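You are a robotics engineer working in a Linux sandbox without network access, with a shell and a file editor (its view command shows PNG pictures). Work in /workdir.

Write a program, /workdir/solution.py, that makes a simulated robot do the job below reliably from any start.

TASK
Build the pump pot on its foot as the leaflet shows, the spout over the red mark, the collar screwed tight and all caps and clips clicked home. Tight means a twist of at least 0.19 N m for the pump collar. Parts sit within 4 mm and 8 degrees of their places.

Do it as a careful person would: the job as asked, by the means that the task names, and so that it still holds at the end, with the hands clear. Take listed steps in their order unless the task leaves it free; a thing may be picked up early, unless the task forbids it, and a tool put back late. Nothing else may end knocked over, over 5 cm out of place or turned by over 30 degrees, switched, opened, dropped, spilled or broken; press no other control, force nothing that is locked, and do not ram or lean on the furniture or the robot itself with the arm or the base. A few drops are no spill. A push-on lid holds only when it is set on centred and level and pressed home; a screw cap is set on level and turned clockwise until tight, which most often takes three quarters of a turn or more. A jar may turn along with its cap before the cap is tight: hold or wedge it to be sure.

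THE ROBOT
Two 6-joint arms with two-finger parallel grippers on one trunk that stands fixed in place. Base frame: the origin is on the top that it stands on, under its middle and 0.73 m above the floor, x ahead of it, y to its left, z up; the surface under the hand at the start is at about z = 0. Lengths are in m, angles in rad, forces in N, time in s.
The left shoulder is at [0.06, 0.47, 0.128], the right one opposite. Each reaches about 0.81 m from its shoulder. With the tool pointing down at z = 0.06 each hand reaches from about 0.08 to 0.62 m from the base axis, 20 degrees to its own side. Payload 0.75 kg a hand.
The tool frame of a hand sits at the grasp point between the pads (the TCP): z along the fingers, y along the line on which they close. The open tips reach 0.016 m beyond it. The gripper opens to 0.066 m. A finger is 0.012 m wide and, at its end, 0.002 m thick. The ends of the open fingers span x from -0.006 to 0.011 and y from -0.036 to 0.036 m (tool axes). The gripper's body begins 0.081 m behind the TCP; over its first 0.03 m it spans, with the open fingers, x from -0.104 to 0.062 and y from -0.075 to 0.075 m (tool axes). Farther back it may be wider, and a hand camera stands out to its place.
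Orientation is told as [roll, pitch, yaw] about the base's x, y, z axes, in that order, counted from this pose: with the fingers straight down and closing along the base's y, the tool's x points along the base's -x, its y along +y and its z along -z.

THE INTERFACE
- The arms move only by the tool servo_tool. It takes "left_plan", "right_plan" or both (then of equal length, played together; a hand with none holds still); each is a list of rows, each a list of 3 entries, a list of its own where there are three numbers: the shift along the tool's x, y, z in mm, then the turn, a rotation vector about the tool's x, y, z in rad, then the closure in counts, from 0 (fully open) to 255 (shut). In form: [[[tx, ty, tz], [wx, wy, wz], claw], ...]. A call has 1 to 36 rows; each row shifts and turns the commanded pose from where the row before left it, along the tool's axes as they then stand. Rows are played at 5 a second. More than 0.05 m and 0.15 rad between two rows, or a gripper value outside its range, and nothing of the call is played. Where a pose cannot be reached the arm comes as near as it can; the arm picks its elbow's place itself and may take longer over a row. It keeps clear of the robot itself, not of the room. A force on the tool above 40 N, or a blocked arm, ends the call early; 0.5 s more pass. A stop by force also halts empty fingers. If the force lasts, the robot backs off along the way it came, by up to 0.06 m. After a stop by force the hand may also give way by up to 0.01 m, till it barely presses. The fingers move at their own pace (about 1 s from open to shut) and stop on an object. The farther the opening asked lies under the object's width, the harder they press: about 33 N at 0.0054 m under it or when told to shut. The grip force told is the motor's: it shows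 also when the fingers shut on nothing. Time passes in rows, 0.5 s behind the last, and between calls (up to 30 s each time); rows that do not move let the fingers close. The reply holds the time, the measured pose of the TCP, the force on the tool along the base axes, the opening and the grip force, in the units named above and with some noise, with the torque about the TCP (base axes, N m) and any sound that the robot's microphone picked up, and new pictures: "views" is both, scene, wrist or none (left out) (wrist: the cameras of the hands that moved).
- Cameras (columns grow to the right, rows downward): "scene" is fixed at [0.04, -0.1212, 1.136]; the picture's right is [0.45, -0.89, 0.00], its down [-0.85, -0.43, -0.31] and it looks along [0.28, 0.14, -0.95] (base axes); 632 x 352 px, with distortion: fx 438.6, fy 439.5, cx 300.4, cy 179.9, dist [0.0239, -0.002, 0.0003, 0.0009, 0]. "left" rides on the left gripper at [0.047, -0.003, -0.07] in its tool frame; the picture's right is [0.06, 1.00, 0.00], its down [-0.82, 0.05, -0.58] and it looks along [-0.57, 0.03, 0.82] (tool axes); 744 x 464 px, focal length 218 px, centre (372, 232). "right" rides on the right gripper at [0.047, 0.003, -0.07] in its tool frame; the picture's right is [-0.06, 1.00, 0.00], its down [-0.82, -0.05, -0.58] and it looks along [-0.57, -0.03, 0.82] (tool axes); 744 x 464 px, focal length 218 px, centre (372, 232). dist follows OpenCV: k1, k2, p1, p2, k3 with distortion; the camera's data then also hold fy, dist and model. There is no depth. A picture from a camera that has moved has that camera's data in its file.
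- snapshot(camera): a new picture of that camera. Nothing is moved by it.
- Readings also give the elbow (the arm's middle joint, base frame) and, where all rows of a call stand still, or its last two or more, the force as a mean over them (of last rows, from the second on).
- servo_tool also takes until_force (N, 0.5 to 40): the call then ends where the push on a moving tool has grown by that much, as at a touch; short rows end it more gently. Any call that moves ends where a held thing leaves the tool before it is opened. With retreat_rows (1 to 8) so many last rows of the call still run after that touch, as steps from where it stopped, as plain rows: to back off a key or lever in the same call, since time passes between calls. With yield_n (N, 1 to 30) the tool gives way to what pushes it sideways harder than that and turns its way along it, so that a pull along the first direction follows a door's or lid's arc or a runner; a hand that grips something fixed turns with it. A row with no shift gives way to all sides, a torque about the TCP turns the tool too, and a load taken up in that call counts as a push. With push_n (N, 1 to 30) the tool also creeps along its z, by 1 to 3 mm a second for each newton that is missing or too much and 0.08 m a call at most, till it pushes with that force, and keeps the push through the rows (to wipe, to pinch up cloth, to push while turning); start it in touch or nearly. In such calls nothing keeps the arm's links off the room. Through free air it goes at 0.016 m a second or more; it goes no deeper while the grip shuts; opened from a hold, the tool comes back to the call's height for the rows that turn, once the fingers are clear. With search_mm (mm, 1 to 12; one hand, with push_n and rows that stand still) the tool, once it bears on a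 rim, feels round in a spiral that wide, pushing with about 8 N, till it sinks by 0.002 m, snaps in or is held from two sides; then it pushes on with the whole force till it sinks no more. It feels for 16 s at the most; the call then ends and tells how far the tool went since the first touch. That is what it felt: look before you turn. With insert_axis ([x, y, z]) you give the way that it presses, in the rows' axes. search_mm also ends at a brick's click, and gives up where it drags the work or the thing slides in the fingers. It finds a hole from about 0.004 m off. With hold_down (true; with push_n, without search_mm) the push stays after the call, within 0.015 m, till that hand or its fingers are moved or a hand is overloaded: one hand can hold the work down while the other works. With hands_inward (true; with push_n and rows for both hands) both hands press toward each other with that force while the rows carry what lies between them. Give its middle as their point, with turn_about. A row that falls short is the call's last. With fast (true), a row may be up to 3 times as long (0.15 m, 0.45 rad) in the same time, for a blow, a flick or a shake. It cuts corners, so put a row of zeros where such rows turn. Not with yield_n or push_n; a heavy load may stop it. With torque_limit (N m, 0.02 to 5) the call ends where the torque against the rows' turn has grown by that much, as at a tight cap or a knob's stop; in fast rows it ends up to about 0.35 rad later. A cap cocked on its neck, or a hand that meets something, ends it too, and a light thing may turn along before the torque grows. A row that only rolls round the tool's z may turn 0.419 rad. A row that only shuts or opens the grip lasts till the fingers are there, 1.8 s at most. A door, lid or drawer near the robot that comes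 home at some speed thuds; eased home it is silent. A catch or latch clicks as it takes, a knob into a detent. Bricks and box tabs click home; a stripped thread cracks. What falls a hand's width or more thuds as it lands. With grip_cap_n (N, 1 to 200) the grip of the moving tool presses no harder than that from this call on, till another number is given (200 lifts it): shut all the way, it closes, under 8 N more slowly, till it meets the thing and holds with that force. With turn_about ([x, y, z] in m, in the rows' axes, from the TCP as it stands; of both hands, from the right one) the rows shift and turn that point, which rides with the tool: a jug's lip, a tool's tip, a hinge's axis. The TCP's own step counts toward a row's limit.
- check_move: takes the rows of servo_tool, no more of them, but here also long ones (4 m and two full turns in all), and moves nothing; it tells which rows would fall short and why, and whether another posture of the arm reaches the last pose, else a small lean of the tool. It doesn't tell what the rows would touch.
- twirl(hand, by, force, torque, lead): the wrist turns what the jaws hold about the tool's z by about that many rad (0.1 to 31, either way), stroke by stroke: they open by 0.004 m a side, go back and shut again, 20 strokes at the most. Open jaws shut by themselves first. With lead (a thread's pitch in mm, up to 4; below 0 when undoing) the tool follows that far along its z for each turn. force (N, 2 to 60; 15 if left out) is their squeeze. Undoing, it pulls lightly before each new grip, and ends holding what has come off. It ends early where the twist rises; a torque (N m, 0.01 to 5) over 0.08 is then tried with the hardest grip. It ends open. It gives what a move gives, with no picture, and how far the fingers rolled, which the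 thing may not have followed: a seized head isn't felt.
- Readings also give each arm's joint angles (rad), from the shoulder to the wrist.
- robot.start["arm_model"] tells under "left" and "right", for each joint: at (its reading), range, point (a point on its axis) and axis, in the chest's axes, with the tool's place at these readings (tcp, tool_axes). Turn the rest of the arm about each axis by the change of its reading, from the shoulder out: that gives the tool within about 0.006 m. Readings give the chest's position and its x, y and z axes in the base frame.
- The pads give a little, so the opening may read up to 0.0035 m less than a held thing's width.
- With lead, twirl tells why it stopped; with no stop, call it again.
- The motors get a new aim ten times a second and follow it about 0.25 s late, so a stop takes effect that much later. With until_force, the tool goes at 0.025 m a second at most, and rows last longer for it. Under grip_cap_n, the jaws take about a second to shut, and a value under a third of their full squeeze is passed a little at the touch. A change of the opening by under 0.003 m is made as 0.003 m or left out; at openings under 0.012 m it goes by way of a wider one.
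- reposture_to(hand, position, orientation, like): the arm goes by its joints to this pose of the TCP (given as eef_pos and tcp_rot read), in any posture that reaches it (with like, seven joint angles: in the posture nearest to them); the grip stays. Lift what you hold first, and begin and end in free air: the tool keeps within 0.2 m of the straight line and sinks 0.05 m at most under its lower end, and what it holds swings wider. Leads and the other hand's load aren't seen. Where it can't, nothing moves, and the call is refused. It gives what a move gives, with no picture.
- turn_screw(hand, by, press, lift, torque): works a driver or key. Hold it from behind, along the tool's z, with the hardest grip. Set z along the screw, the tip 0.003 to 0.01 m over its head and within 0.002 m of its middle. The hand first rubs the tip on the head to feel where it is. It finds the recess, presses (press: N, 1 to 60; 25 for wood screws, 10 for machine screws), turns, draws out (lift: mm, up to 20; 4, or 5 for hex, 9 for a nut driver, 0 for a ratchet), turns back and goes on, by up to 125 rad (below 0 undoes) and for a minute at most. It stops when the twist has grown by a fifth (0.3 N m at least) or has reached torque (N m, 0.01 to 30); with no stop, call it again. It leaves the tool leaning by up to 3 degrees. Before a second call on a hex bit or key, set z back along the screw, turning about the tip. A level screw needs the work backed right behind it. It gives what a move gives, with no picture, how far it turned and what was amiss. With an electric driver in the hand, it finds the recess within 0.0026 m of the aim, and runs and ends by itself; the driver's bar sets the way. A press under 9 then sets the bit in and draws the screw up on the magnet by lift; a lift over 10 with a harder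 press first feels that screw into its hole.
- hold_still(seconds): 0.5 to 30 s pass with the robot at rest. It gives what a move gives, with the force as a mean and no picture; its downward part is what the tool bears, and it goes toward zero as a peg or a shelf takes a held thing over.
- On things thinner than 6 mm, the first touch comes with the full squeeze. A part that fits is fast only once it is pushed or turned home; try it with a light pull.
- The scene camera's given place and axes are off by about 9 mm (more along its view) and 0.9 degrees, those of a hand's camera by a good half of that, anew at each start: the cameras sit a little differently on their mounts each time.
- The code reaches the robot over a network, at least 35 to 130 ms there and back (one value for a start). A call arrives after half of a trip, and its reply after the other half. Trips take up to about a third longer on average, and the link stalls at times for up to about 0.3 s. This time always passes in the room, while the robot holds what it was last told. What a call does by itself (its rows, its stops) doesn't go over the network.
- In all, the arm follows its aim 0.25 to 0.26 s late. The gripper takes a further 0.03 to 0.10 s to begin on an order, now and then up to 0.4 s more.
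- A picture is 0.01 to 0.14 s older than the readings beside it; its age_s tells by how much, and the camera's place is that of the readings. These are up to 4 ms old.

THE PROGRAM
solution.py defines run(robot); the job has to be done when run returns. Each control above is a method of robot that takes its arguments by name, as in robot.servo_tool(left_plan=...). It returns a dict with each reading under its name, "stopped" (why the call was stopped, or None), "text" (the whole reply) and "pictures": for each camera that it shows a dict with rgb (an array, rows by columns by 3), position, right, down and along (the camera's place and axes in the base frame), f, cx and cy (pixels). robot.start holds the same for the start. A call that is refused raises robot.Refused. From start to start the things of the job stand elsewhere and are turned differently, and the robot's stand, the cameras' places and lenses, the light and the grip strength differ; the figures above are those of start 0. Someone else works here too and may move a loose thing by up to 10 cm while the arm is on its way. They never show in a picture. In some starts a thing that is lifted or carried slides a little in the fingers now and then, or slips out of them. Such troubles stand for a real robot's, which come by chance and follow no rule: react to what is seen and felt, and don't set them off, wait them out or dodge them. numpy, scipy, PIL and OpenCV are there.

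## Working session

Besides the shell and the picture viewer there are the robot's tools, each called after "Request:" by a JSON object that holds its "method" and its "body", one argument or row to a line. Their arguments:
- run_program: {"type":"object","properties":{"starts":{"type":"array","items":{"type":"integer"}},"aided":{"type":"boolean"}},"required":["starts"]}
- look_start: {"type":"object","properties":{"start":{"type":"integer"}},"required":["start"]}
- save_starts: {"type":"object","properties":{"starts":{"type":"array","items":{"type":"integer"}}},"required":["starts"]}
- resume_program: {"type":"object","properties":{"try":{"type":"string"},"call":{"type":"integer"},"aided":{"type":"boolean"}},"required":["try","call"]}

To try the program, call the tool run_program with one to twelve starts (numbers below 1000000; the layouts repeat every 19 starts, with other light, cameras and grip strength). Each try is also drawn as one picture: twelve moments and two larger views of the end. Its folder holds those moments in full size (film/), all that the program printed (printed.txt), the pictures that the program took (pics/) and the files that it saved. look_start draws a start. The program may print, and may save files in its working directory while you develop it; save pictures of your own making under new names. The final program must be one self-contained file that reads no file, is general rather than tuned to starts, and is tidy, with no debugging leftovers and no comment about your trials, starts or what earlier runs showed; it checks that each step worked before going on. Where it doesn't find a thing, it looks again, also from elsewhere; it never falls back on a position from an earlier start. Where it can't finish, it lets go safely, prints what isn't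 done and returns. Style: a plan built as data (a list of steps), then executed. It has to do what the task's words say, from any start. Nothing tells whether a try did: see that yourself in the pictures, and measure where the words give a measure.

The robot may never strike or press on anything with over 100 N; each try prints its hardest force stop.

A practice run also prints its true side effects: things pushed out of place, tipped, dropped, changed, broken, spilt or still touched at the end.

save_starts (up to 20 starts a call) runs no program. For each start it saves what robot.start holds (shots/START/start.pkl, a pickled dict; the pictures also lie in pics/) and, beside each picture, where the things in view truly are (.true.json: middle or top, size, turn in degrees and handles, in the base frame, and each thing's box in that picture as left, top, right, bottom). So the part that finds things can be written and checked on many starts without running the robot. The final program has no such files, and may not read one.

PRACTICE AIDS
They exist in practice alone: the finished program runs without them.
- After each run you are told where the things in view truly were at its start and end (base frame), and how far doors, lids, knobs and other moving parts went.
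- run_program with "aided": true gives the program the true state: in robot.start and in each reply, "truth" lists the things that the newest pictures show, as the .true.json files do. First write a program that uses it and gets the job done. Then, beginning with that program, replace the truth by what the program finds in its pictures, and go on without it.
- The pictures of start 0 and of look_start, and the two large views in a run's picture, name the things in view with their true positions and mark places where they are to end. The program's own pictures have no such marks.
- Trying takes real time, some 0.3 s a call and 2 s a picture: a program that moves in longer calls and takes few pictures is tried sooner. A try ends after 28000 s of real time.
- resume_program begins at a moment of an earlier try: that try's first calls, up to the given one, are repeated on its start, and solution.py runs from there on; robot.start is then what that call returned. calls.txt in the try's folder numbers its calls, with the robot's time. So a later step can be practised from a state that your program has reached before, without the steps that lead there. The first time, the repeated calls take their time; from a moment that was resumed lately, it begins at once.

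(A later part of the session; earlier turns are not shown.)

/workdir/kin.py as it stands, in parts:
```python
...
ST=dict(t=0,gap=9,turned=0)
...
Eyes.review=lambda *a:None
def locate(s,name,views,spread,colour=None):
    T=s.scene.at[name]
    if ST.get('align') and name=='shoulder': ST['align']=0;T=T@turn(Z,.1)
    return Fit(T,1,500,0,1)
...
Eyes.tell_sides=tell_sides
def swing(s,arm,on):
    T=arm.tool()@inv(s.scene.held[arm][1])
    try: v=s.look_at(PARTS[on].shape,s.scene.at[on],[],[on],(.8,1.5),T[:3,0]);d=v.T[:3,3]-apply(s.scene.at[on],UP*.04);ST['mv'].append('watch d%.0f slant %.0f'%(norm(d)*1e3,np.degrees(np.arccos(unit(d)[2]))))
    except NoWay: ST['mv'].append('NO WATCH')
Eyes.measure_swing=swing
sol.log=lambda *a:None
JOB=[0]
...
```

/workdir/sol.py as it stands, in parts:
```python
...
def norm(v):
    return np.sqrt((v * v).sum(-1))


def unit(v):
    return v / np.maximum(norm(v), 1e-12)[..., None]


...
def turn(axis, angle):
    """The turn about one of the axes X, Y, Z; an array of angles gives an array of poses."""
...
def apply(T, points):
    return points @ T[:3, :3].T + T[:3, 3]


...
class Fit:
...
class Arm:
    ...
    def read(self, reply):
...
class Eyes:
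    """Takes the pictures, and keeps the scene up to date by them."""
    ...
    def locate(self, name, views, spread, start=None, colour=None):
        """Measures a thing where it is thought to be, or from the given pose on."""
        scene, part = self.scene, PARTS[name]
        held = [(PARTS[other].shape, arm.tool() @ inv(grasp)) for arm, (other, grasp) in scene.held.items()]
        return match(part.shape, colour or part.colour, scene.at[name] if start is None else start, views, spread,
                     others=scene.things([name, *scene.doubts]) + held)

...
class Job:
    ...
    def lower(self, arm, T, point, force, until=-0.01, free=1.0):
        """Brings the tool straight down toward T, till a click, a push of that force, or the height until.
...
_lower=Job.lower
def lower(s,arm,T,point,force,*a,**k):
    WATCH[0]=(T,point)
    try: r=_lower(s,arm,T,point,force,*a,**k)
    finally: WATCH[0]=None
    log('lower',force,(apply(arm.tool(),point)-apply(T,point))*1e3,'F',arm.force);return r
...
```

```bash
cd /workdir; sed -n 262,296p src/s6_survey.py; sed -n 1,300p src/s7_job.py
```

```text
class Eyes:
    """Takes the pictures, and keeps the scene up to date by them."""

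    def __init__(self, scene):
        self.scene = scene

    def look(self, arm):
        picture = arm.play([arm.aim], views="wrist")["pictures"][arm.side]
        other = self.scene.other(arm)
        balls = [np.column_stack(one.balls(one.q, hand_balls(one.width))) for one in (arm, other)]
        return View(picture, arm, np.vstack([balls[0][:4], balls[1]]) + [0, 0, 0, 0.003])

    def look_round(self, arms, stray=0.0):
        views = []
        for arm in arms:
            self.scene.park(self.scene.other(arm))
            for q in SURVEY + RANDOM.uniform(-stray, stray, SURVEY.shape):
                if self.scene.clearance(arm, q[None], self.scene.load(arm)) > 0.01:
                    self.scene.go(arm, q)
                    views.append(self.look(arm))
            self.scene.park(arm)
            views.append(self.look(arm))
        return views

    def look_at(self, shape, T, taken=(), but=(), slants=(0, 1.1), square_to=UP * 0):
        """A close picture of a shape at T, from another side than those taken already.

        The slants are the least and the most angle from straight above; it may be asked to look square to an axis.
        """
        scene, target, choices = self.scene, apply(T, shape.middle), []
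        things = [(other, inv(at) @ T) for other, at in scene.things(but) + scene.room[1:]
                  if norm(apply(at, other.middle) - target) < other.radius + 0.12]
        heading, slant, roll = RANDOM.uniform((0, slants[0], 0), (2 * np.pi, slants[1], 2 * np.pi), (3000, 3)).T
        tools = shift(*target) @ turn(Z, heading) @ turn(Y, np.pi - slant) @ turn(Z, roll)
        tools = np.array([tool @ shift(0.03, 0, -shape.radius - RANDOM.uniform(0.06, 0.2)) for tool in tools])


# ---------------------------------------------------------------- the job

@dataclass
class Step:
    action: str
    part: str = ""
    on: str = ""            # the part of the pot that it is centred by
    height: float = 0.0     # of its underside in the finished pot
    entry: float = 0.0      # how far above that it first meets the pot
    lift: float = 0.0       # how far above that it has to be carried, if farther
    let_go: float = 0.0     # how far above that the fingers have to let it go
    short: float = 1.0      # the most that it may stop short of that and still be in
    rim: float = 0.0        # the height of a rim that the fingertips would wedge in
    press: float = 0.0      # the most force that it is pressed with to click home
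    offset: float = 0.0     # of its place, from the axis toward the red mark
    aside: float = 0.0      # how far from the side it is brought in
    play: tuple = (0.001, 0.001)        # how far it may be off along its x and y and still go in


PLAN = [
    Step("survey"),
    Step("fit", "ball ring", "foot", 0.008, entry=0.008),
    Step("fit", "bottom pan", "foot", 0.016, entry=0.016),
    Step("fit", "pivot cap", "bottom pan", 0.020, entry=0.012, press=25),
    Step("fit", "liner seat", "bottom pan", 0.020, entry=0.016),
    Step("fit", "glass liner", "bottom pan", 0.038, entry=0.008),
    Step("fit", "steel jacket", "bottom pan", 0.020, entry=0.024, lift=0.152),
    Step("press", "steel jacket", "bottom pan", 0.020, press=18),
    Step("fit", "trim band", "steel jacket", 0.044, entry=0.107, let_go=0.102, rim=0.151),
    Step("fit", "neck seal", "glass liner", 0.151, entry=0.0225, let_go=0.0195, rim=0.172),
    Step("fit", "shoulder", "steel jacket", 0.141, entry=0.0125, lift=0.036, press=32),
    Step("fit", "riser tube", "shoulder", 0.052, entry=0.119, lift=0.171, let_go=0.054, rim=0.2235),
    Step("measure", "shoulder"),
    Step("fit", "spout", "shoulder", 0.1635, entry=0.0095, press=25, offset=0.0563, play=(0.001, 0.003)),
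    Step("fit", "bellows", "shoulder", 0.186, entry=0.0375, let_go=0.0205, rim=0.2235),
    Step("fit", "spring", "shoulder", 0.1895, entry=0.025, lift=0.034, let_go=0.012, play=(0.0014, 0.0014)),
    Step("fit", "push plate", "shoulder", 0.216, entry=0.007),
    Step("fit", "collar", "shoulder", 0.218, entry=0.015, lift=0.027, short=0.004),
    Step("screw", "collar", "shoulder", 0.212),
    Step("fit", "press cap", "collar", 0.236, entry=0.008, press=27),
    Step("measure", "shoulder", "press cap"),
    Step("fit", "handle", "shoulder", 0.1635, entry=0.0135, press=30, aside=0.05, play=(0.0006, 0.0016)),
    Step("align", "handle"),
]

ATTEMPTS = 6
PECKS = 7               # how often a part feels for its place in one round
HOVER = 0.015           # how far over the pot a part is held for a look
THREAD = 0.003 / (2 * np.pi)
DRAG = 2.5              # the force that a hand reads as it goes down through free air


class Guesses:
    """Where a place that is felt for may lie, as offsets from where it is seen, and how likely each is."""

    def __init__(self, play, heading, spread):
        """The spread says how far it may be off along the heading and across it."""
        self.offsets, self.play = (np.array(list(np.ndindex(25, 25))) - 12) * 0.0005, np.array(play)
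        self.odds = (1 + norm(self.offsets @ turn(Z, heading)[:2, :2] / spread) ** 2) ** -3

    def chances(self, offsets):
        return np.exp(-0.5 * norm((offsets[..., None, :] - self.offsets) / self.play) ** 2)

    def best(self):
        return self.offsets[(self.chances(self.offsets) @ self.odds).argmax()]

    def missed(self, offset):
        self.odds *= 1 - 0.5 * self.chances(offset)


class Job:
    def __init__(self, robot):
        self.scene = Scene([Arm(robot, side) for side in ("left", "right")])
        self.eyes = Eyes(self.scene)
        self.failures = 0       # in the step at hand

    def clicks_owed(self, step):
        """How many clicks are still to be heard for the steps up to this one."""
        return sum(one.press > 0 for one in PLAN[:PLAN.index(step) + 1]) - sum(arm.clicks for arm in self.scene.arms)

    # ---- taking and letting go

    def confirm(self, name, hold, spread, least):
        """Measures a part from the hand that is coming for it; gives the tool's pose at the grasp, and the view."""
        scene, before, view = self.scene, self.scene.at[name], self.eyes.look(hold.arm)
        found = self.eyes.locate(name, [view], spread)
        if found.quality < least / (1 + self.failures) or norm((found.T - before)[:3, 3]) > 0.008:
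            scene.doubts.add(name)
            raise Trouble(f"the {name} is not where it was")
        round_part = PARTS[name].spins > 2 and not PARTS[name].keyed
        scene.at[name] = found.T @ turn(Z, -yaw_of(inv(before) @ found.T) * round_part)
        return scene.at[name] @ hold.alike @ hold.grasp, view

    def approach(self, name, hold, spread):
        """Brings the open fingers round a part, by two close looks at it; gives the tool's pose there."""
        arm, scene = hold.arm, self.scene
        arm.jaws(opening_for(hold.width, hold.room))
        scene.go(arm, arm.reach(scene.at[name] @ hold.alike @ hold.grasp @ shift(z=-BACK_OFF)))
        T, view = self.confirm(name, hold, spread, SURE)
        self.eyes.review(view, name)
        if any(norm((scene.at[other] - T)[:2, 3]) < 0.25 for other in scene.doubts) and not self.failures:
            raise Trouble(f"something near the {name} has been moved")
        arm.glide(T @ shift(z=-0.022))
        arm.settle(T @ shift(z=-0.022), within=0.0015)
        T, _ = self.confirm(name, hold, spread / 2, 0.7 * SURE)
        arm.glide(T @ shift(z=-0.004), 0.25)
        arm.nudge(T @ shift(z=-0.002))
        arm.settle(T, within=0.0008, upright=0.7)
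        if norm((arm.tool() - T)[:3, 3]) > 0.005:
            scene.doubts.add(name)
            arm.barred.append(arm.q)
            raise Trouble(f"the fingers do not get round the {name}")
        return T

    def holds_well(self, view):
        """Measures the held part; tells whether it shows in the hand and has not slid far in the fingers."""
        pinch = apply(self.scene.held[view.arm][1], PAD)
        seen = self.eyes.measure_hold(view) > 0.38 - 0.06 * self.failures
        return seen and norm(apply(self.scene.held[view.arm][1], PAD) - pinch) < 0.009 + 0.002 * self.failures

    def take(self, name, hold):
        arm, scene = hold.arm, self.scene
        scene.park(scene.other(arm))
        T = self.approach(name, hold, ON_TABLE)
        scene.held[arm] = name, inv(scene.at.pop(name) @ hold.alike) @ arm.tool()
        arm.jaws(0, PARTS[name].squeeze)
        if abs(arm.width - hold.width) > 0.0045:
            self.let_go(arm)
            scene.doubts.add(name)
            raise Trouble(f"the fingers do not close on the {name} as they should")
        arm.glide(shift(z=PARTS[name].rise) @ T, 0.2)
        arm.glide(scene.way_out(arm), 0.25)
        if not self.holds_well(self.eyes.look(arm)):
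            arm.glide(shift(z=max(PARTS[name].rise, 0.024)) @ T, 0.25)
            self.lower(arm, T, PAD, 4, 0.0, 0.004)
            self.let_go(arm)
            scene.doubts.add(name)
            raise Trouble(f"the {name} does not sit right in the hand")

    def let_go(self, arm):
        """Eases off, opens the fingers and draws them back as far as the arm reaches."""
        arm.relax()
        gripped, opening = arm.width, opening_for(arm.width, 0.008)
        arm.jaws(opening)
        for _ in range(3):
            if arm.width < opening - 0.003 and arm in self.scene.held:      # the fingers are hemmed in: out with them
                arm.jaws(gripped - 0.003)
                arm.glide(shift(z=0.004) @ arm.tool(), 0.2)
                arm.jaws(opening)
        if arm.width < opening - 0.003:
            arm.jaws((gripped + arm.width) / 2)
        if arm in self.scene.held:
            name, grasp = self.scene.held.pop(arm)
            self.scene.at[name] = arm.tool() @ inv(grasp)
        for back in (BACK_OFF, 0.04, 0.025, 0.012):
            with suppress(NoWay):
                return arm.glide(arm.tool() @ shift(z=-back), 0.3)

    def lower(self, arm, T, point, force, until=-0.01, free=1.0):
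        """Brings the tool straight down toward T, till a click, a push of that force, or the height until.

        Heights are those of a point in the tool's frame, over where it lies at T; above the height free it is in
        free air. It gives the height that is left.
        """
        def height():
            return (apply(arm.tool(), point) - apply(T, point))[2]

        push, clicks, wanted = 0.0, arm.clicks, height()
        for _ in range(100):
            before = height()
            if before < until + 0.0007 or push > force + 12 or arm.clicks != clicks:
                break
            stride = 0.0015 if abs(before - free) < 0.004 else 0.003
            wanted = max(min(wanted, before) - stride, before - 0.003, until)
            arm.nudge(shift(z=wanted) @ T, 0.35 * (wanted > free),
                      arm.give(apply(arm.tool(), point), [0, 0, 0, 0, 0, -push]))
            felt = arm.force[2] - DRAG
            if felt > force + (0 if before - height() < 0.0008 else 4):
                break
            push += (height() - wanted) * (1000 if min(felt, force - 7) > 3 else 400 * (wanted <= free))
        return height()

    def lower_part(self, arm, goal, *limits):
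        grasp = self.scene.held[arm][1]
        return self.lower(arm, goal @ grasp, inv(grasp)[:3, 3], *limits)

    def put_down(self, arm, spots=()):
        """Sets the held part on the table: at one of the given spots if it can, else at a free one."""
        scene = self.scene
        name, grasp = scene.held[arm]
        hanging = turn(Y, np.pi) @ inv(grasp)       # the last resort: as it hangs under the hand
        hanging[2, 3] += max(-apply(hanging, PARTS[name].shape.points)[:, 2].min(), 0.02)
        for spot in [*spots, *(spot for rest in (*PARTS[name].rests, hanging) for spot in scene.free_spots(name, rest, 25))]:
            with suppress(NoWay):
                spot = scene.turned_to_suit(arm, spot, UP * RISE)
                scene.go(arm, arm.reach(shift(z=RISE) @ spot @ grasp))
                break
        else:
            raise Trouble(f"there is no place to put the {name} down")
        self.eyes.measure_hold(self.eyes.look(arm))
        arm.glide(shift(z=0.008) @ spot @ scene.held[arm][1], 0.25)
        self.lower_part(arm, spot, 3, -0.006, 0.004)
        self.let_go(arm)
        scene.at[name] = shift(*(scene.at[name] - spot)[:2, 3]) @ spot
        found = self.eyes.locate(name, [self.eyes.look(arm)], ON_TABLE)
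        if found.quality > SURE:
            scene.at[name] = found.T
        else:
            scene.doubts.add(name)

    # ---- building

    def place_of(self, step):
        at = self.scene.at
        yaw = yaw_of(at["shoulder" if step.on == "shoulder" else "foot"])
        return shift(*at[step.on][:2, 3], step.height) @ turn(Z, yaw) @ shift(y=-step.offset)

    def sight(self, arm, step, known):
        """Measures the held part and the pot in one picture."""
        view = self.eyes.look(arm)
        if not self.holds_well(view) and not PARTS[step.part].tippy:
            self.put_down(arm)
            raise Trouble(f"the {step.part} has shifted in the hand")
        found = self.eyes.locate_pot(step.on, view, known)
        if found.quality > 0.5 * SURE and found.count > 30:
            self.scene.place_pot(step.on, found.T)
        elif found.count > 100 * (1 + self.failures):
            raise Trouble("the pot is not where it was")

    def peck(self, arm, step, goal):
        """Feels for the held part's place at the goal, and presses it home there; tells whether it is in."""
        grasp, entry, owed = self.scene.held[arm][1], step.entry - step.let_go, self.clicks_owed(step)
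        arm.settle(shift(z=entry + 0.005) @ goal @ grasp, inv(grasp)[:3, 3], 0.6 * min(step.play), 4)
        lowest = 0.0 if step.let_go else -0.01
        if step.rim:
            lowest = step.rim + 0.003 - apply(goal @ grasp, FINGER_ENDS)[:, 2].min()
        left = self.lower_part(arm, goal, 4, lowest, entry)
        if left > (0.55 * entry if step.press else max(min(entry - 0.004, step.short), lowest + 0.001)):
            return False
        if step.rim and left < lowest - 0.001:
            arm.nudge(shift(z=lowest + 0.001) @ goal @ grasp, 0)
        if step.press:
            for _ in range(3):      # a press on the pot's axis also brings home what lies under the part
                if self.clicks_owed(step) >= (owed if step.offset else min(owed, 1)):
                    self.lower_part(arm, goal, step.press)
            return self.clicks_owed(step) < owed
        if left > 0.004 and not step.let_go:
            self.lower_part(arm, goal, 11, 0.001)
        return True

    def insert(self, arm, step, way):
        """Carries the held part over the pot and feels it into its place; if that fails, with the other hand watching."""
        scene, entry, top = self.scene, step.entry - step.let_go, way[2]
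        known, spun = scene.at[step.on], shift(z=step.let_go)

        def goal(offset=()):
            return self.place_of(step) @ spun @ shift(*offset)

        def tool(height, x=0.0, y=0.0, offset=()):
            return shift(x, y, height) @ goal(offset) @ scene.held[arm][1]

        scene.park(scene.other(arm))
        spun = inv(self.place_of(step)) @ scene.turned_to_suit(arm, goal(), way)
        if norm((arm.tool() - tool(0))[:2, 3]) > 0.02:
            scene.go(arm, arm.reach(tool(top, *way[:2])))
            self.sight(arm, step, known)
            if step.aside:
                self.eyes.watch(arm, step.on)
                scene.park(scene.other(arm))
                arm.glide(tool(top, *way[:2]), 0.3)
            if step.aside or step.lift > step.entry:
                arm.glide(tool(top), 0.3)
                arm.settle(tool(top), inv(scene.held[arm][1])[:3, 3], 0.001, 3)
        doubtful = step.aside or step.lift or self.failures
        for watched in [True] if step.aside else [False, True]:
            eye = (scene.held[arm][1] @ arm.lens())[:, 3]
            spread = np.array((0.001, 0.002) if watched else (0.0028, 0.0015)) * (1 + self.failures / 4)
            guesses = Guesses(step.play, np.arctan2(eye[1], eye[0]), spread)
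            for count in range(PECKS):
                if doubtful:
                    arm.glide(tool(entry + HOVER), 0.3)
                    self.sight(arm, step, known)
                    spun = inv(self.place_of(step)) @ scene.turned_to_suit(arm, goal(), way * UP)
                offset = guesses.best()
                arm.glide(tool(entry + 0.008, offset=offset), 0.25)
                if watched:
                    self.eyes.watch(arm, step.on)
                if self.peck(arm, step, goal(offset)):
                    return
                stop = (inv(goal()) @ arm.tool() @ inv(scene.held[arm][1]))[:3, 3]
                guesses.missed(offset)
                guesses.missed(stop[:2])
                doubtful = count % 3 == 0 or abs(stop[2] - entry) > 0.004
                if count and stop[2] > entry + 0.004:
                    break
        arm.glide(tool(entry + HOVER), 0.3)
        scene.park(scene.other(arm))
        arm.glide(tool(top), 0.3)
```

```bash
cd /workdir; sed -n 300,600p src/s7_job.py; cat sv.py; cat rp.py; cat t40.py | head -30
```

```text
        arm.glide(tool(top), 0.3)
        raise Trouble(f"the {step.part} does not go into its place")

    def set_on(self, arm, step, way):
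        """Sets the held part in its place, lets it go and checks it; tells whether the hand had room for that."""
        scene = self.scene
        try:
            self.insert(arm, step, way)
        except NoRoom:
            return False
        except Trouble:
            scene.doubts.add("foot")
            raise
        if step.press:
            del scene.held[arm]
            scene.add_to_pot(step.part, self.place_of(step))
        scene.park(scene.other(arm))
        self.let_go(arm)
        if not step.press:
            self.check_home(step, arm)
        return True

    def bring_fingers(self, arm, on, end, tip, over):
        """Brings the shut fingers to that far over a pose by the pot; gives the pose as the hand's camera finds it."""
        scene = self.scene
        arm.jaws(0.001)
        scene.go(arm, arm.reach(shift(z=over) @ end @ shift(z=-0.03)))
        found = self.eyes.locate(on, [self.eyes.look(arm)], ON_POT)
        if found.quality > SURE:
            end = shift(*(found.T - scene.at[on])[:2, 3]) @ end
        arm.glide(shift(z=over) @ end, 0.25)
        arm.settle(shift(z=over) @ end, tip)
        return end

    def withdraw_fingers(self, arm):
        arm.glide(shift(z=0.005) @ arm.tool() @ shift(z=-BACK_OFF), 0.3)
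        arm.jaws(0.04)

    def ease_down(self, step):
        """Presses on the high side of a ring that has caught on its way down; gives the arm that did it."""
        scene, profile = self.scene, PARTS[step.part].shape.profile
        T, choices = scene.at[step.part], []
        side, lean, heading, roll = RANDOM.uniform((-0.6, 0, -1, -np.pi), (0.6, 1.1, 1, np.pi), (500, 4)).T
        sides = turn(Z, np.arctan2(-T[1, 2], -T[0, 2]) + side)
        tools = sides @ turn(Z, heading) @ turn(Y, np.pi + lean) @ turn(Z, roll)
        inward = (tools[:, :3, 0] * sides[:, :3, 0]).sum(1) < 0
        corners = np.where(inward[:, None], (0.0083, 0, 0.016), (-0.0021, 0, 0.016))
        spots = scene.at[step.on][:3, 3] + sides[:, :3, 0] * (profile[:, 0].min() + 0.0012)
        spots[:, 2] = max(T[2, 3] - 0.012, step.height + 0.001) + profile[:, 1].max()
        tools[:, :3, 3] = spots - (tools[:, :3, :3] @ corners[..., None])[..., 0]
        start = T[2, 3] + profile[:, 0].max() * tilt_of(T) + profile[:, 1].max() + 0.01 - spots[0, 2]
        for arm in scene.arms:
            costs = scene.rate(arm, tools, 0.002, UP * start, scene.things([step.part]), 0.001) + 2 * side ** 2 + lean ** 2
            choices += [(costs[k], arm, tools[k], corners[k]) for k, in best_of(costs, 1)]
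        if not choices:
            raise Trouble(f"no finger gets at the {step.part}")
        _, arm, end, corner = min(choices, key=lambda choice: choice[0])
        scene.park(scene.other(arm))
        self.lower(arm, self.bring_fingers(arm, step.on, end, corner, start), corner, 7, 0.0, start - 0.008)
        self.withdraw_fingers(arm)
        return arm

    def check_home(self, step, arm):
        """Sees to it that a part sits in its place, with pictures from other sides where one leaves a doubt."""
        scene, name = self.scene, step.part
        views = [self.eyes.look(arm)]
        self.eyes.review(views[0], name)
        for count in range(18):
            goal = self.place_of(step)
            found = self.eyes.measure_seat(name, goal, step.entry, views)
            seen = found.quality > (SURE if len(views) == 1 else 0.7 * SURE) and len(views) > (found.match < 0.6)
            if seen and abs(found.T - goal)[:3, 3].max() < 0.0035 and tilt_of(found.T) < 0.12:
                return scene.add_to_pot(name, shift(*found.T[:2, 3], step.height) @ turn(Z, yaw_of(found.T)))
            high_side = found.T[2, 3] + PARTS[name].shape.high[0] * np.sin(tilt_of(found.T))
            if len(views) < 3:
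                scene.at[name] = found.T if seen else goal
                views.append(self.eyes.look_at(PARTS[name].shape, scene.at[name], views, [name]))
            elif seen and step.let_go and high_side < step.height + step.entry - 0.005:
                views = [self.eyes.look(self.ease_down(step))]
            elif not seen and count < 3:        # the pot may have been moved
                scene.doubts.add("foot")
                self.eyes.find_again("foot")
                views = [self.eyes.look_at(PARTS[name].shape, self.place_of(step), [], [name])]
            else:
                break
        if not seen:
            scene.doubts.add(name)
        raise Trouble(f"the {name} does not sit in its place")

    # ---- the steps

    def survey(self, _):
        self.eyes.survey(self.eyes.look_round(self.scene.arms))

    def measure(self, _):
        self.eyes.measure_pot()

    def fit(self, step):
        scene, name, stages = self.scene, step.part, []
        for before in PLAN[:PLAN.index(step)]:
            if before.action == "fit" and before.part not in scene.pot:
                self.fit(before)
        if PARTS[name].grooved and name in scene.at:
            self.eyes.tell_ends(name)
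        for _ in range(7):
            if name in scene.pot:
                return
            goal, stop = shift(z=step.let_go) @ self.place_of(step), None
            ways = {arm: goal[:3, 1] * step.aside * np.sign(apply(inv(goal), arm.shoulder)[1])
                    + UP * (max(step.lift, step.entry) - step.let_go + HOVER) for arm in scene.arms}
            if not scene.held:
                wanted = scene.lying_on(name) or name
                if PARTS[wanted].keyed and not PARTS[wanted].key:
                    self.eyes.tell_sides(wanted)
                if wanted == name:
                    hold, stop = scene.next_move(name, stages, goal, ways)
                else:
                    hold, stop = scene.next_move(wanted, [])
                self.take(wanted, hold)
            (arm, (wanted, _)), = scene.held.items()
            if wanted == name and stop is None and self.set_on(arm, step, ways[arm]):
                return
            self.put_down(arm, [] if stop is None else [stop])
        raise Trouble(f"no hand can bring the {name} to its place")

    def press(self, step):
        """Lays the shut fingers of both hands across the jacket's rim, on opposite sides, and presses till it clicks."""
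        scene, tip, owed = self.scene, np.array([0.003, 0, 0.016]), self.clicks_owed(step)
        if owed < 1 or self.failures > 1:       # failing that, the shoulder presses it home
            return
        lean, heading = RANDOM.uniform((0.95, -0.7), (1.2, 0.7), (30, 2)).T
        leaning = turn(Z, heading) @ turn(Y, np.pi + lean) @ turn(Z, np.arange(30) * np.pi) @ shift(*-tip)
        sides = scene.at[step.part] @ turn(Z, np.arange(24) * np.pi / 12)[:, None]
        tools = sides @ shift(0.043, 0, PARTS[step.part].shape.high[2] + 0.005) @ leaning
        costs = [scene.rate(arm, tools, 0.002, UP * 0.02, scene.things([step.part])) + heading ** 2 - 2 * lean
                 for arm in scene.arms]
        pairs = best_of(costs[0].min(1) + np.roll(costs[1].min(1), 12), 1)
        if not pairs:
            raise Trouble(f"the hands have no room to press the {step.part} home")
        for arm in scene.arms:
            scene.park(arm)
        ends = {arm: self.bring_fingers(arm, step.part, tools[side, cost[side].argmin()], tip, 0.012)
                for arm, cost, side in zip(scene.arms, costs, (pairs[0][0], pairs[0][0] - 12))}
        for force, arm in zip(step.press * np.array([0.25, 0.5, 0.75, 0.9, 1, 1]), scene.arms * 3):
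            if self.clicks_owed(step) == owed:
                self.lower(arm, ends[arm], tip, force, -0.008, 0.004)
        for arm in scene.arms:
            arm.relax()
        for arm in scene.arms:
            self.withdraw_fingers(arm)
        if self.clicks_owed(step) >= owed:
            raise Trouble(f"the {step.part} does not click home")

    def screw(self, step):
        """One hand holds the tower of the pot; the other turns the collar stroke by stroke till it is tight."""
        scene = self.scene
        holding, turning = scene.screwing_holds()
        helper, arm = holding.arm, turning.arm
        scene.park(arm)
        self.approach("shoulder", holding, ON_POT)
        helper.jaws(0)
        self.approach("collar", turning, ON_POT)
        collar, turned, twists, tight = scene.at["collar"], 0.0, [], False

        def tool_at(angle):
            sunk = np.clip(THREAD * turned, 0, max(collar[2, 3] - step.height, 0))
            return shift(z=-sunk) @ collar @ turn(Z, -angle) @ turning.grasp

        while not tight and turned < 10 * np.pi:
            arm.jaws(0)
            angle, rise = 0.0, np.zeros(1)
            while angle < STROKE * np.pi / 12 and not tight:
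                stride = 0.14 if rise[-1] < 0.14 else 0.035
                angle, turned = angle + stride, turned + stride
                arm.nudge(tool_at(angle), 0, arm.give(collar[:3, 3], [0, 0, 0, 0, 0, -3 - 2 * self.failures]))
                twists.append(-arm.torque @ arm.tool()[:3, 2])
                rise = np.array(twists) - min(np.percentile(twists, 30), 0.15)
                tight = len(rise) > 1 and rise[-2:].min() > 0.42 or len(rise) > 16 and rise[-16:].min() > 0.24
            arm.relax()
            arm.jaws(FULL_OPEN)
            if not tight:
                arm.travel([arm.reach(tool_at(back)) for back in np.linspace(angle, 0, 7)[1:]])
                arm.settle(tool_at(0), within=0.0012, tries=3)
        log('screwed', turned, np.round(twists, 2).tolist())  # DEV
        self.let_go(arm)
        self.let_go(helper)
        if not tight:
            raise Trouble("the collar does not get tight")
        self.check_home(step, arm)

    def align(self, step):
        """Turns the pot on its foot, by the handle, till the spout is over the red mark."""
        scene, eyes = self.scene, self.eyes
        for _ in range(4):
            views = []
            for name in ("foot", "shoulder", "foot"):
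                views.append(eyes.look_at(PARTS[name].marks, scene.at[name], views, [name]))
            for name in ("foot", "shoulder", step.part):
                found = eyes.locate(name, views, ON_POT * [1, 1, 3, 1, 1, 1])
                if found.quality < 0.5 * SURE:
                    scene.doubts.add("foot")
                    raise Trouble(f"the {name} is not to be seen")
                scene.at[name] = found.T
            error = yaw_of(inv(scene.at["shoulder"]) @ scene.at["foot"])
            log('align error', np.degrees(error))  # DEV
            if abs(error) < 0.03:
                return
            scene.at[step.part] = scene.at["shoulder"] @ shift(z=(scene.at[step.part] - scene.at["shoulder"])[2, 3])
            hold = min((scene.best_hold(step.part, arm, scene.rate_grasps(arm, step.part, scene.at[step.part], UP * 0, ROOMY))
                        for arm in scene.arms), key=lambda hold: hold.cost)
            scene.park(scene.other(hold.arm))
            self.approach(step.part, hold, ON_POT)
            hold.arm.jaws(0)
            axis = shift(*scene.at["shoulder"][:2, 3])
            swing = axis @ turn(Z, np.clip(error, -0.5, 0.5)) @ inv(axis)
            T = swing @ hold.arm.tool()
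            hold.arm.glide(T, 0.2)
            hold.arm.settle(T, tries=3)
            self.let_go(hold.arm)
            for name in ("shoulder", "spout", step.part):
                scene.at[name] = swing @ scene.at[name]
        raise Trouble("the spout does not stay over the red mark")

    # ---- when something goes wrong

    def recover(self):
        """Takes the hands out of whatever they were in the midst of, and the empty ones out of the way."""
        scene = self.scene
        for arm in scene.arms:
            if arm in scene.held and arm.width < EMPTY:
                name, grasp = scene.held.pop(arm)
                scene.at[name] = shift(*(arm.tool() @ inv(grasp))[:2, 3])
                scene.doubts.add(name)
            with suppress(Trouble):
                if scene.clearance(arm, arm.q[None], scene.load(arm)) > 0.01:
                    continue
                if arm in scene.held:
                    arm.glide(shift(z=0.03) @ arm.tool(), 0.25)
                else:
                    self.let_go(arm)
        for arm in scene.arms:
            with suppress(Trouble):
                if arm not in scene.held:
                    scene.park(arm)

    def carry_out(self, step):
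        """Does a step, with new attempts after a trouble; tells whether it is done."""
        self.scene.slack = 0.0
        for arm in self.scene.arms:
            arm.barred.clear()
        for self.failures in range(ATTEMPTS):
            try:
                for name in sorted(self.scene.doubts, key=lambda name: (name != "foot", name)):
                    if not self.eyes.find_again(name) and name in self.scene.pot + [step.part]:
                        raise Trouble(f"the {name} is nowhere to be seen")
                    self.scene.doubts.discard(name)
                getattr(self, step.action)(step)
                return True
            except Trouble as trouble:
                print(f"{step.action} {step.part}: {trouble}")
                self.recover()
        return False

    def finish(self):
        """Puts down what a hand still holds, and takes the hands away."""
        for arm in self.scene.arms:
            with suppress(Trouble):
                if arm in self.scene.held:
                    self.put_down(arm)
                self.scene.park(arm)


def run(robot):
    job = Job(robot)
    left = list(PLAN)
    while left and job.carry_out(left[0]):
        left.pop(0)
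    job.finish()
    if left:
        print("Not done: " + ", ".join(f"{step.action} {step.part}".strip() for step in left))
    elif job.clicks_owed(PLAN[-1]) > 0:
        print("Not done: the pot is put together, but one of its clips may not be home.")
    else:
        print("The pump pot is built.")
from sol import *
import glob
class R0:
    def __init__(s,n): s.start=pickle.load(open('shots/%d/start.pkl'%n,'rb'))
def load(n,skip=2):
    S=pickle.load(open(glob.glob('runs/02[78]_start%d/survey.pkl'%n)[0],'rb'));job=Job(R0(n));V=[]
    for d in S['V'][skip:]:
        arm=job.scene.arms[d['side']=='right'];o=job.scene.other(arm);arm.q=d['q'];arm.width=d['width'];o.q=o.home if arm.side=='right' or True else o.q
        balls=[np.column_stack(one.balls(one.q, hand_balls(one.width))) for one in (arm, o)]
        V.append(View(dict(rgb=d['rgb'],f=d['f'],cx=d['centre'][0]+.5,cy=d['centre'][1]+.5),arm,np.vstack([balls[0][:4],balls[1]])))
    for a in job.scene.arms: a.q=a.home.copy();a.aim=a.q.copy()
    return job,V,S['truth']
def sheet(ims,c,f='v/a.png'):
    ims=list(ims)
    while len(ims)%c: ims.append(np.zeros_like(ims[0]))
    cv2.imwrite(f,np.vstack([np.hstack(ims[i:i+c]) for i in range(0,len(ims),c)]))
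def loadscene(n,views=False):
    job,V,tr=load(n);at,er,tb=pickle.load(open('v/scene%d.pkl'%n,'rb'));sc=job.scene;sc.at=at;sc.room=[(ROOM,at['shelf']),(LEAFLET,at['shelf'])]
    for a,e,t in zip(sc.arms,er,tb): a.errors=e;a.table=t
    if views:
        for v in V: v.orient()
    return job,V,tr
# replay of saved fits
import sol,pickle,glob,cv2,numpy as np,os
from sol import *
def arm_of(d):
    a=Arm.__new__(Arm);a.side=d['side'];a.sign=-1 if a.side=='left' else 1;a.shoulder=np.array([.06,-.47*a.sign,.128]);a.errors=d['errors'];a.mount=d['mount'];a.table=d['table'];a.q=d['q'];a.width=d['width'];return a
def view_of(folder,d):
    return View(dict(rgb=cv2.imread(folder+'/v%s.png'%d['tag']),f=d['f'],cx=d['centre'][0]+.5,cy=d['centre'][1]+.5),arm_of(d),d['balls'])
def loadfit(p):
    n,T,vs,spread,frame,others,R,t=pickle.load(open(p,'rb'))
    return n,T,[view_of(os.path.dirname(p),d) for d in vs],spread,frame,[(PARTS[k].shape,a) for k,a in others if k in PARTS],R,t
import json
def job_at(run,ck):
    class R: start={};Refused=Exception
    cwd=os.getcwd();os.chdir('/tmp');job=restore(R(),os.path.join(cwd,'runs',run,'ck_%s.pkl'%ck));os.chdir(cwd);sol.SPY[0]=None;sol.LOGF[0]=None;return job
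def pic_view(job,path,width=.012):
    d=json.load(open(path+'.json'));arm=job.scene.arms[path.endswith('right')];d['rgb']=cv2.imread(path+'.png')[...,::-1].copy()
    arm.q=arm.solve(camera_pose(d)@inv(arm.mount));arm.width=width;o=job.scene.other(arm)
    balls=[np.column_stack(one.balls(one.q, hand_balls(one.width))) for one in (arm, o)]
    return View(d,arm,balls[0][:4])
def pics_after(run,call,n):
    L=sorted((int(os.path.basename(p).split('_')[0]),p[:-4]) for p in glob.glob('runs/%s/pics/*.png'%run));return [p for k,p in L if k>call][:n]
def pics_after_ck(job,run,n):
    L=pics_after(run,0,9999);cams=[(a.links(a.q)[2]@a.mount)[:3,3] for a in job.scene.arms if abs(a.q-a.home).max()>.1]
    k=max(i for i,p in enumerate(L) if min(norm(np.array(json.load(open(p+'.json'))['position'])-c) for c in cams)<.0006);return L[k+1:k+1+n]
from sv import *
import json
def runviews(run,count=20):
    S=pickle.load(open(run+'/ck_0.pkl','rb'));arms=[]
    for d in S['arms']: a=Arm.__new__(Arm);a.__dict__.update(d);arms.append(a)
    sc=Scene(arms);sc.at=S['at'];V=[]
    for f in sorted(glob.glob(run+'/pics/*.json')):
        k=int(os.path.basename(f).split('_')[0]);side=f.split('_')[-1][:-5]
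        if k==0 or k>S['n'] or side=='scene': continue
        d=json.load(open(f));d['rgb']=cv2.imread(f[:-4]+'png')[...,::-1].copy();arm=arms[side=='right'];o=sc.other(arm)
        arm.q=arm.solve(camera_pose(d)@inv(arm.mount));o.q=o.home
        balls=[np.column_stack(one.balls(one.q, hand_balls(one.width))) for one in (arm, o)]
        V.append(View(d,arm,np.vstack([balls[0][:4],balls[1]])))
    return sc,V
if __name__=='__main__':
    ims=[]
    for r in sys.argv[1:]:
        sc,V=runviews('runs/'+r);T=sc.at['shelf'];B=best_views(V,SHELF,T,6);print(r,len(V),T[:3,3]*1e3,len(B))
        for dx in np.arange(-.028,.0101,.004):
            f=match(SHELF,'wood',shift(x=dx)@T,B,[.002,.002,.01,.001,.003,.0005])
            print('   %.0f -> %s yaw %.1f m%.2f c%.2f q%.3f'%(dx*1e3,f.T[:3,3]*1e3,np.degrees(yaw_of(f.T)),f.match,f.colour,f.quality))
        ims+=[overlay(v,SHELF,[T],n=450) for v in B[:3]]
    sheet(ims,3)
```

```bash
cd /workdir; export OMP_NUM_THREADS=1
python - <<'E'
s=open('kin.py').read()
a=s.index("def locate(s,name");b=s.index("def lower(s,arm")
s=s[:a]+'''def locate(s,name,views,spread,start=None,colour=None):
    T=s.scene.at[name] if start is None else start
    if ST.get('align') and name=='shoulder': ST['align']=0;T=T@turn(Z,.1)
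    return Fit(T,1,500,1)
Eyes.locate=locate;Eyes.measure_hold=lambda s,v:1.
Eyes.locate_pot=lambda s,name,view,known:Fit(s.scene.at[name],1,500,1)
sol.match=lambda shape,colour,T,*a,**k:Fit(T,1,500,1)
sol.right_way_round=lambda part,T,*a:T
_la=Eyes.look_at
def la(s,shape,T,*a,**k):
    try: v=_la(s,shape,T,*a,**k)
    except NoWay: ST['mv'].append('NO VIEW');raise
    d=v.T[:3,3]-apply(T,shape.middle);ST['mv'].append('%s d%.0f s%.0f'%(v.arm.side[0],norm(d)*1e3,np.degrees(np.arccos(unit(d)[2]))));return v
Eyes.look_at=la
'''+s[b:]
a=s.index("def swing(s,arm,on)");b=s.index("sol.log=")
s=s[:a]+s[b:]
open('kin.py','w').write(s)
E
cat src/s[0-9]*.py src/dbg.py > sol.py; (timeout 280 python kin.py 3 12 > v/k1.txt 2>&1 &) ; timeout 280 python kin.py 7 17 > v/k2.txt 2>&1; sleep 5; cat v/k1.txt v/k2.txt | cut -c1-220
```

```text
3 1 ball ring    OK  f0 ['l 1.5 p0'] gap 8 t36 cpu 0.5
3 2 bottom pan   OK  f0 ['l 1.2 p0'] gap 16 t73 cpu 0.7
3 3 pivot cap    OK  f0 ['l 1.2 p0'] gap 15 t116 cpu 0.5
3 4 liner seat   OK  f0 ['l 1.4 p0'] gap 15 t149 cpu 0.6
3 5 glass liner  OK  f0 ['l 1.2 p15'] gap 20 t185 cpu 0.5
3 6 steel jacket OK  f0 ['l d228 s28', 'l d233 s27', 'l 3.3 p133', 'l 3.3 p15'] gap 22 t287 cpu 14.5
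3 7 steel jacket OK  f0 ['l lean 1.12 q [0.5, 0.2, 1.9, 1.3, 1.1, 1.1]', 'r lean 1.18 q [0.7, 0.4, 1.7, 1.4, 1.0, 1.2]'] gap 30 t337 cpu 0.6
3 8 trim band    OK  f0 ['l 1.4 p0'] gap 16 t384 cpu 0.4
3 9 neck seal    OK  f0 ['l 1.8 p15'] gap 7 t421 cpu 0.8
3 10 shoulder     OK  f0 ['l 2.4 p45'] gap 30 t470 cpu 0.5
3 11 riser tube   OK  f0 ['r 5.3 p90'] gap 16 t518 cpu 6.3
3 12 shoulder     OK  f0 ['l d220 s23', 'l d263 s54'] gap 27 t526 cpu 1.1
3 13 spout        OK  f0 ['r d185 s45', 'r d194 s26', 'r 3.1 p45', 'l d178 s34', 'r d190 s64', 'l 1.5 p12'] gap 2 t642 cpu 4.0
3 14 bellows      OK  f0 ['r 2.8 p45'] gap 16 t691 cpu 0.7
3 15 spring       OK  f0 ['r 2.7 p45'] gap 23 t737 cpu 0.6
3 16 push plate   OK  f0 ['r 2.2 p45'] gap 11 t779 cpu 0.4
3 17 collar       OK  f0 ['r 1.2 p0', 'l 1.7 p15'] gap 22 t869 cpu 5.4
3 18 collar       OK  f0 [] gap 11 t1073 cpu 1.4
3 19 press cap    OK  f0 ['r 2.8 p45'] gap 13 t1130 cpu 0.9
3 20 shoulder     OK  f0 ['r d225 s44', 'r d209 s64'] gap 30 t1138 cpu 1.5
3 21 handle       OK  f0 ['l 1.9 p35', 'r d222 s81', 'r d246 s88'] gap 8 t1222 cpu 3.4
3 22 handle       OK  f0 ['l d168 s50', 'l d215 s41', 'r d186 s53', 'l d157 s56', 'l d200 s31', 'l d176 s68'] gap 22 t1288 cpu 5.5
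12 1 ball ring    OK  f0 ['l 1.4 p0'] gap 8 t35 cpu 0.5
12 2 bottom pan   OK  f0 ['l 1.4 p0'] gap 16 t74 cpu 0.8
12 3 pivot cap    OK  f0 ['l 1.2 p0'] gap 16 t116 cpu 0.8
12 4 liner seat   OK  f0 ['l 1.4 p0'] gap 15 t150 cpu 0.6
12 5 glass liner  OK  f0 ['l 1.2 p15'] gap 20 t185 cpu 0.8
12 6 steel jacket OK  f0 ['l d241 s16', 'l d244 s83', 'l 3.9 p55', 'l 1.6 p15'] gap 17 t286 cpu 13.7
12 7 steel jacket OK  f0 ['l lean 1.18 q [0.4, 0.2, 2.0, 1.4, 1.2, 1.0]', 'r lean 1.13 q [0.9, 0.3, 1.8, 1.5, 0.7, 1.3]'] gap 30 t335 cpu 0.6
12 8 trim band    OK  f0 ['l 1.3 p0'] gap 11 t380 cpu 0.5
12 9 neck seal    OK  f0 ['l 2.5 p15'] gap 17 t421 cpu 1.1
12 10 shoulder     OK  f0 ['r 2.6 p45'] gap 10 t478 cpu 1.1
12 11 riser tube   OK  f0 ['r 3.2 p60'] gap 20 t529 cpu 1.6
12 12 shoulder     OK  f0 ['l d221 s38', 'r d206 s51'] gap 28 t538 cpu 1.1
12 13 spout        OK  f0 ['r d166 s18', 'l d217 s62', 'l 1.2 p90', 'l d192 s64', 'r d168 s45', 'l 2.8 p38', 'l d210 s24', 'l d191 s58', 'l 1.2 p6'] gap 2 t727 cpu 8.9
12 14 bellows      OK  f0 ['r 2.9 p45'] gap 16 t774 cpu 0.5
12 15 spring       OK  f0 ['l 1.2 p15'] gap 23 t821 cpu 0.9
12 16 push plate   OK  f0 ['r 3.1 p45'] gap 14 t876 cpu 12.8
12 17 collar       OK  f0 ['r 1.1 p0', 'l 1.5 p15'] gap 17 t963 cpu 4.8
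12 18 collar       OK  f0 [] gap 12 t1162 cpu 1.5
12 19 press cap    OK  f0 ['r 2.9 p45'] gap 14 t1219 cpu 0.7
12 20 shoulder     OK  f0 ['l d227 s52', 'r d201 s59'] gap 30 t1226 cpu 1.2
12 21 handle       OK  f0 ['l 6.2 p25', 'r d211 s85', 'r d205 s81'] gap 18 t1307 cpu 2.1
7 1 ball ring    OK  f0 ['l 1.5 p0'] gap 8 t36 cpu 0.4
7 2 bottom pan   OK  f0 ['l 1.3 p0'] gap 16 t72 cpu 0.5
7 3 pivot cap    OK  f0 ['l 1.2 p0'] gap 15 t116 cpu 0.5
7 4 liner seat   OK  f0 ['l 2.9 p30'] gap 5 t156 cpu 0.5
7 5 glass liner  OK  f0 ['l 1.1 p0'] gap 20 t194 cpu 0.8
7 6 steel jacket OK  f0 ['l d219 s21', 'l d240 s23', 'l 3.3 p30'] gap 2 t256 cpu 1.3
7 7 steel jacket OK  f0 ['l lean 1.19 q [0.1, 0.1, 2.1, 1.2, 1.5, 1.0]', 'r lean 1.19 q [0.9, 0.7, 1.2, 1.4, 0.7, 1.5]'] gap 30 t307 cpu 0.7
7 8 trim band    OK  f0 ['l 1.4 p15'] gap 16 t357 cpu 1.1
7 9 neck seal    OK  f0 ['r 1.5 p7', 'l 1.5 p0'] gap 17 t445 cpu 8.6
7 10 shoulder     OK  f0 ['l 1.6 p0'] gap 25 t498 cpu 1.1
7 11 riser tube   OK  f0 ['l 2.1 p45'] gap 23 t542 cpu 1.0
7 12 shoulder     OK  f0 ['l d229 s22', 'l d231 s37'] gap 21 t554 cpu 0.7
7 13 spout        OK  f0 ['l d171 s69', 'r d178 s53', 'l 3.1 p38', 'l d168 s28', 'l d187 s67', 'l 1.4 p0'] gap 2 t672 cpu 3.9
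7 14 bellows      OK  f0 ['r 0.8 p0', 'l 1.2 p0'] gap 16 t756 cpu 6.6
7 15 spring       OK  f0 ['r 0.9 p15', 'l 1.1 p0'] gap 21 t843 cpu 6.2
7 16 push plate   OK  f0 ['l 1.8 p30'] gap 15 t879 cpu 0.3
7 17 collar       OK  f0 ['r 1.2 p0', 'l 1.3 p0'] gap 21 t965 cpu 5.9
7 18 collar       OK  f0 [] gap 13 t1163 cpu 1.7
7 19 press cap    OK  f0 ['r 1.6 p15', 'l 1.4 p0'] gap 15 t1261 cpu 6.6
7 20 shoulder     OK  f0 ['l d203 s54', 'l d222 s34'] gap 30 t1271 cpu 1.2
7 21 handle       OK  f0 ['l 1.6 p20', 'NO VIEW', 'NO VIEW'] gap 22 t1327 cpu 0.9
7 22 handle       OK  f0 ['l d198 s53', 'l d233 s73', 'l d232 s53', 'r d214 s29', 'l d200 s65', 'l d261 s34'] gap 23 t1397 cpu 7.8
17 1 ball ring    OK  f0 ['r 1.4 p0'] gap 8 t36 cpu 0.6
17 2 bottom pan   OK  f0 ['l 1.5 p0'] gap 16 t80 cpu 1.0
17 3 pivot cap    OK  f0 ['l 2.0 p15'] gap 16 t132 cpu 0.7
17 4 liner seat   OK  f0 ['l 1.6 p15'] gap 15 t173 cpu 0.6
17 5 glass liner  OK  f0 ['l 1.6 p30'] gap 20 t212 cpu 1.1
17 6 steel jacket OK  f0 ['l d226 s14', 'l d230 s59', 'l 1.9 p38', 'r 1.6 p15'] gap 21 t311 cpu 10.4
17 7 steel jacket OK  f0 ['l lean 1.18 q [1.5, 0.3, 1.8, -1.4, 0.9, -1.2]', 'r lean 1.17 q [0.5, 0.4, 1.6, 1.2, 1.5, 1.1]'] gap 29 t360 cpu 0.6
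17 8 trim band    OK  f0 ['l 1.8 p15'] gap 6 t409 cpu 0.5
17 9 neck seal    OK  f0 ['r 1.7 p7'] gap 15 t456 cpu 1.0
17 10 shoulder     OK  f0 ['r 1.7 p15'] gap 30 t510 cpu 0.7
17 11 riser tube   OK  f0 ['r 2.2 p45'] gap 8 t557 cpu 1.9
17 12 shoulder     OK  f0 ['l d214 s30', 'l d226 s26'] gap 30 t567 cpu 1.1
17 13 spout        OK  f0 ['l d177 s40', 'l d203 s30', 'l 3.5 p90', 'l d175 s45', 'l d189 s51', 'l 3.1 p38', 'l d180 s51', 'l d201 s72', 'r 2.3 p6'] gap 2 t751 cpu 11.9
17 14 bellows      OK  f0 ['r 1.4 p15'] gap 16 t789 cpu 0.7
17 15 spring       OK  f0 ['r 1.2 p15'] gap 19 t832 cpu 0.6
17 16 push plate   OK  f0 ['r 1.3 p15'] gap 15 t873 cpu 0.7
17 17 collar       OK  f0 ['r 2.3 p30'] gap 13 t917 cpu 0.3
17 18 collar       OK  f0 [] gap 23 t1115 cpu 1.6
17 19 press cap    OK  f0 ['r 1.7 p15'] gap 15 t1170 cpu 0.5
17 20 shoulder     OK  f0 ['r d222 s48', 'l d234 s60'] gap 27 t1177 cpu 1.0
17 21 handle       OK  f0 ['l 2.0 p40', 'r d233 s84', 'r d250 s98'] gap 26 t1265 cpu 3.1
17 22 handle       OK  f0 ['l d185 s37', 'r d233 s56', 'r d220 s73', 'r d193 s41', 'l d217 s51', 'l d226 s72'] gap 19 t1331 cpu 4.3
```

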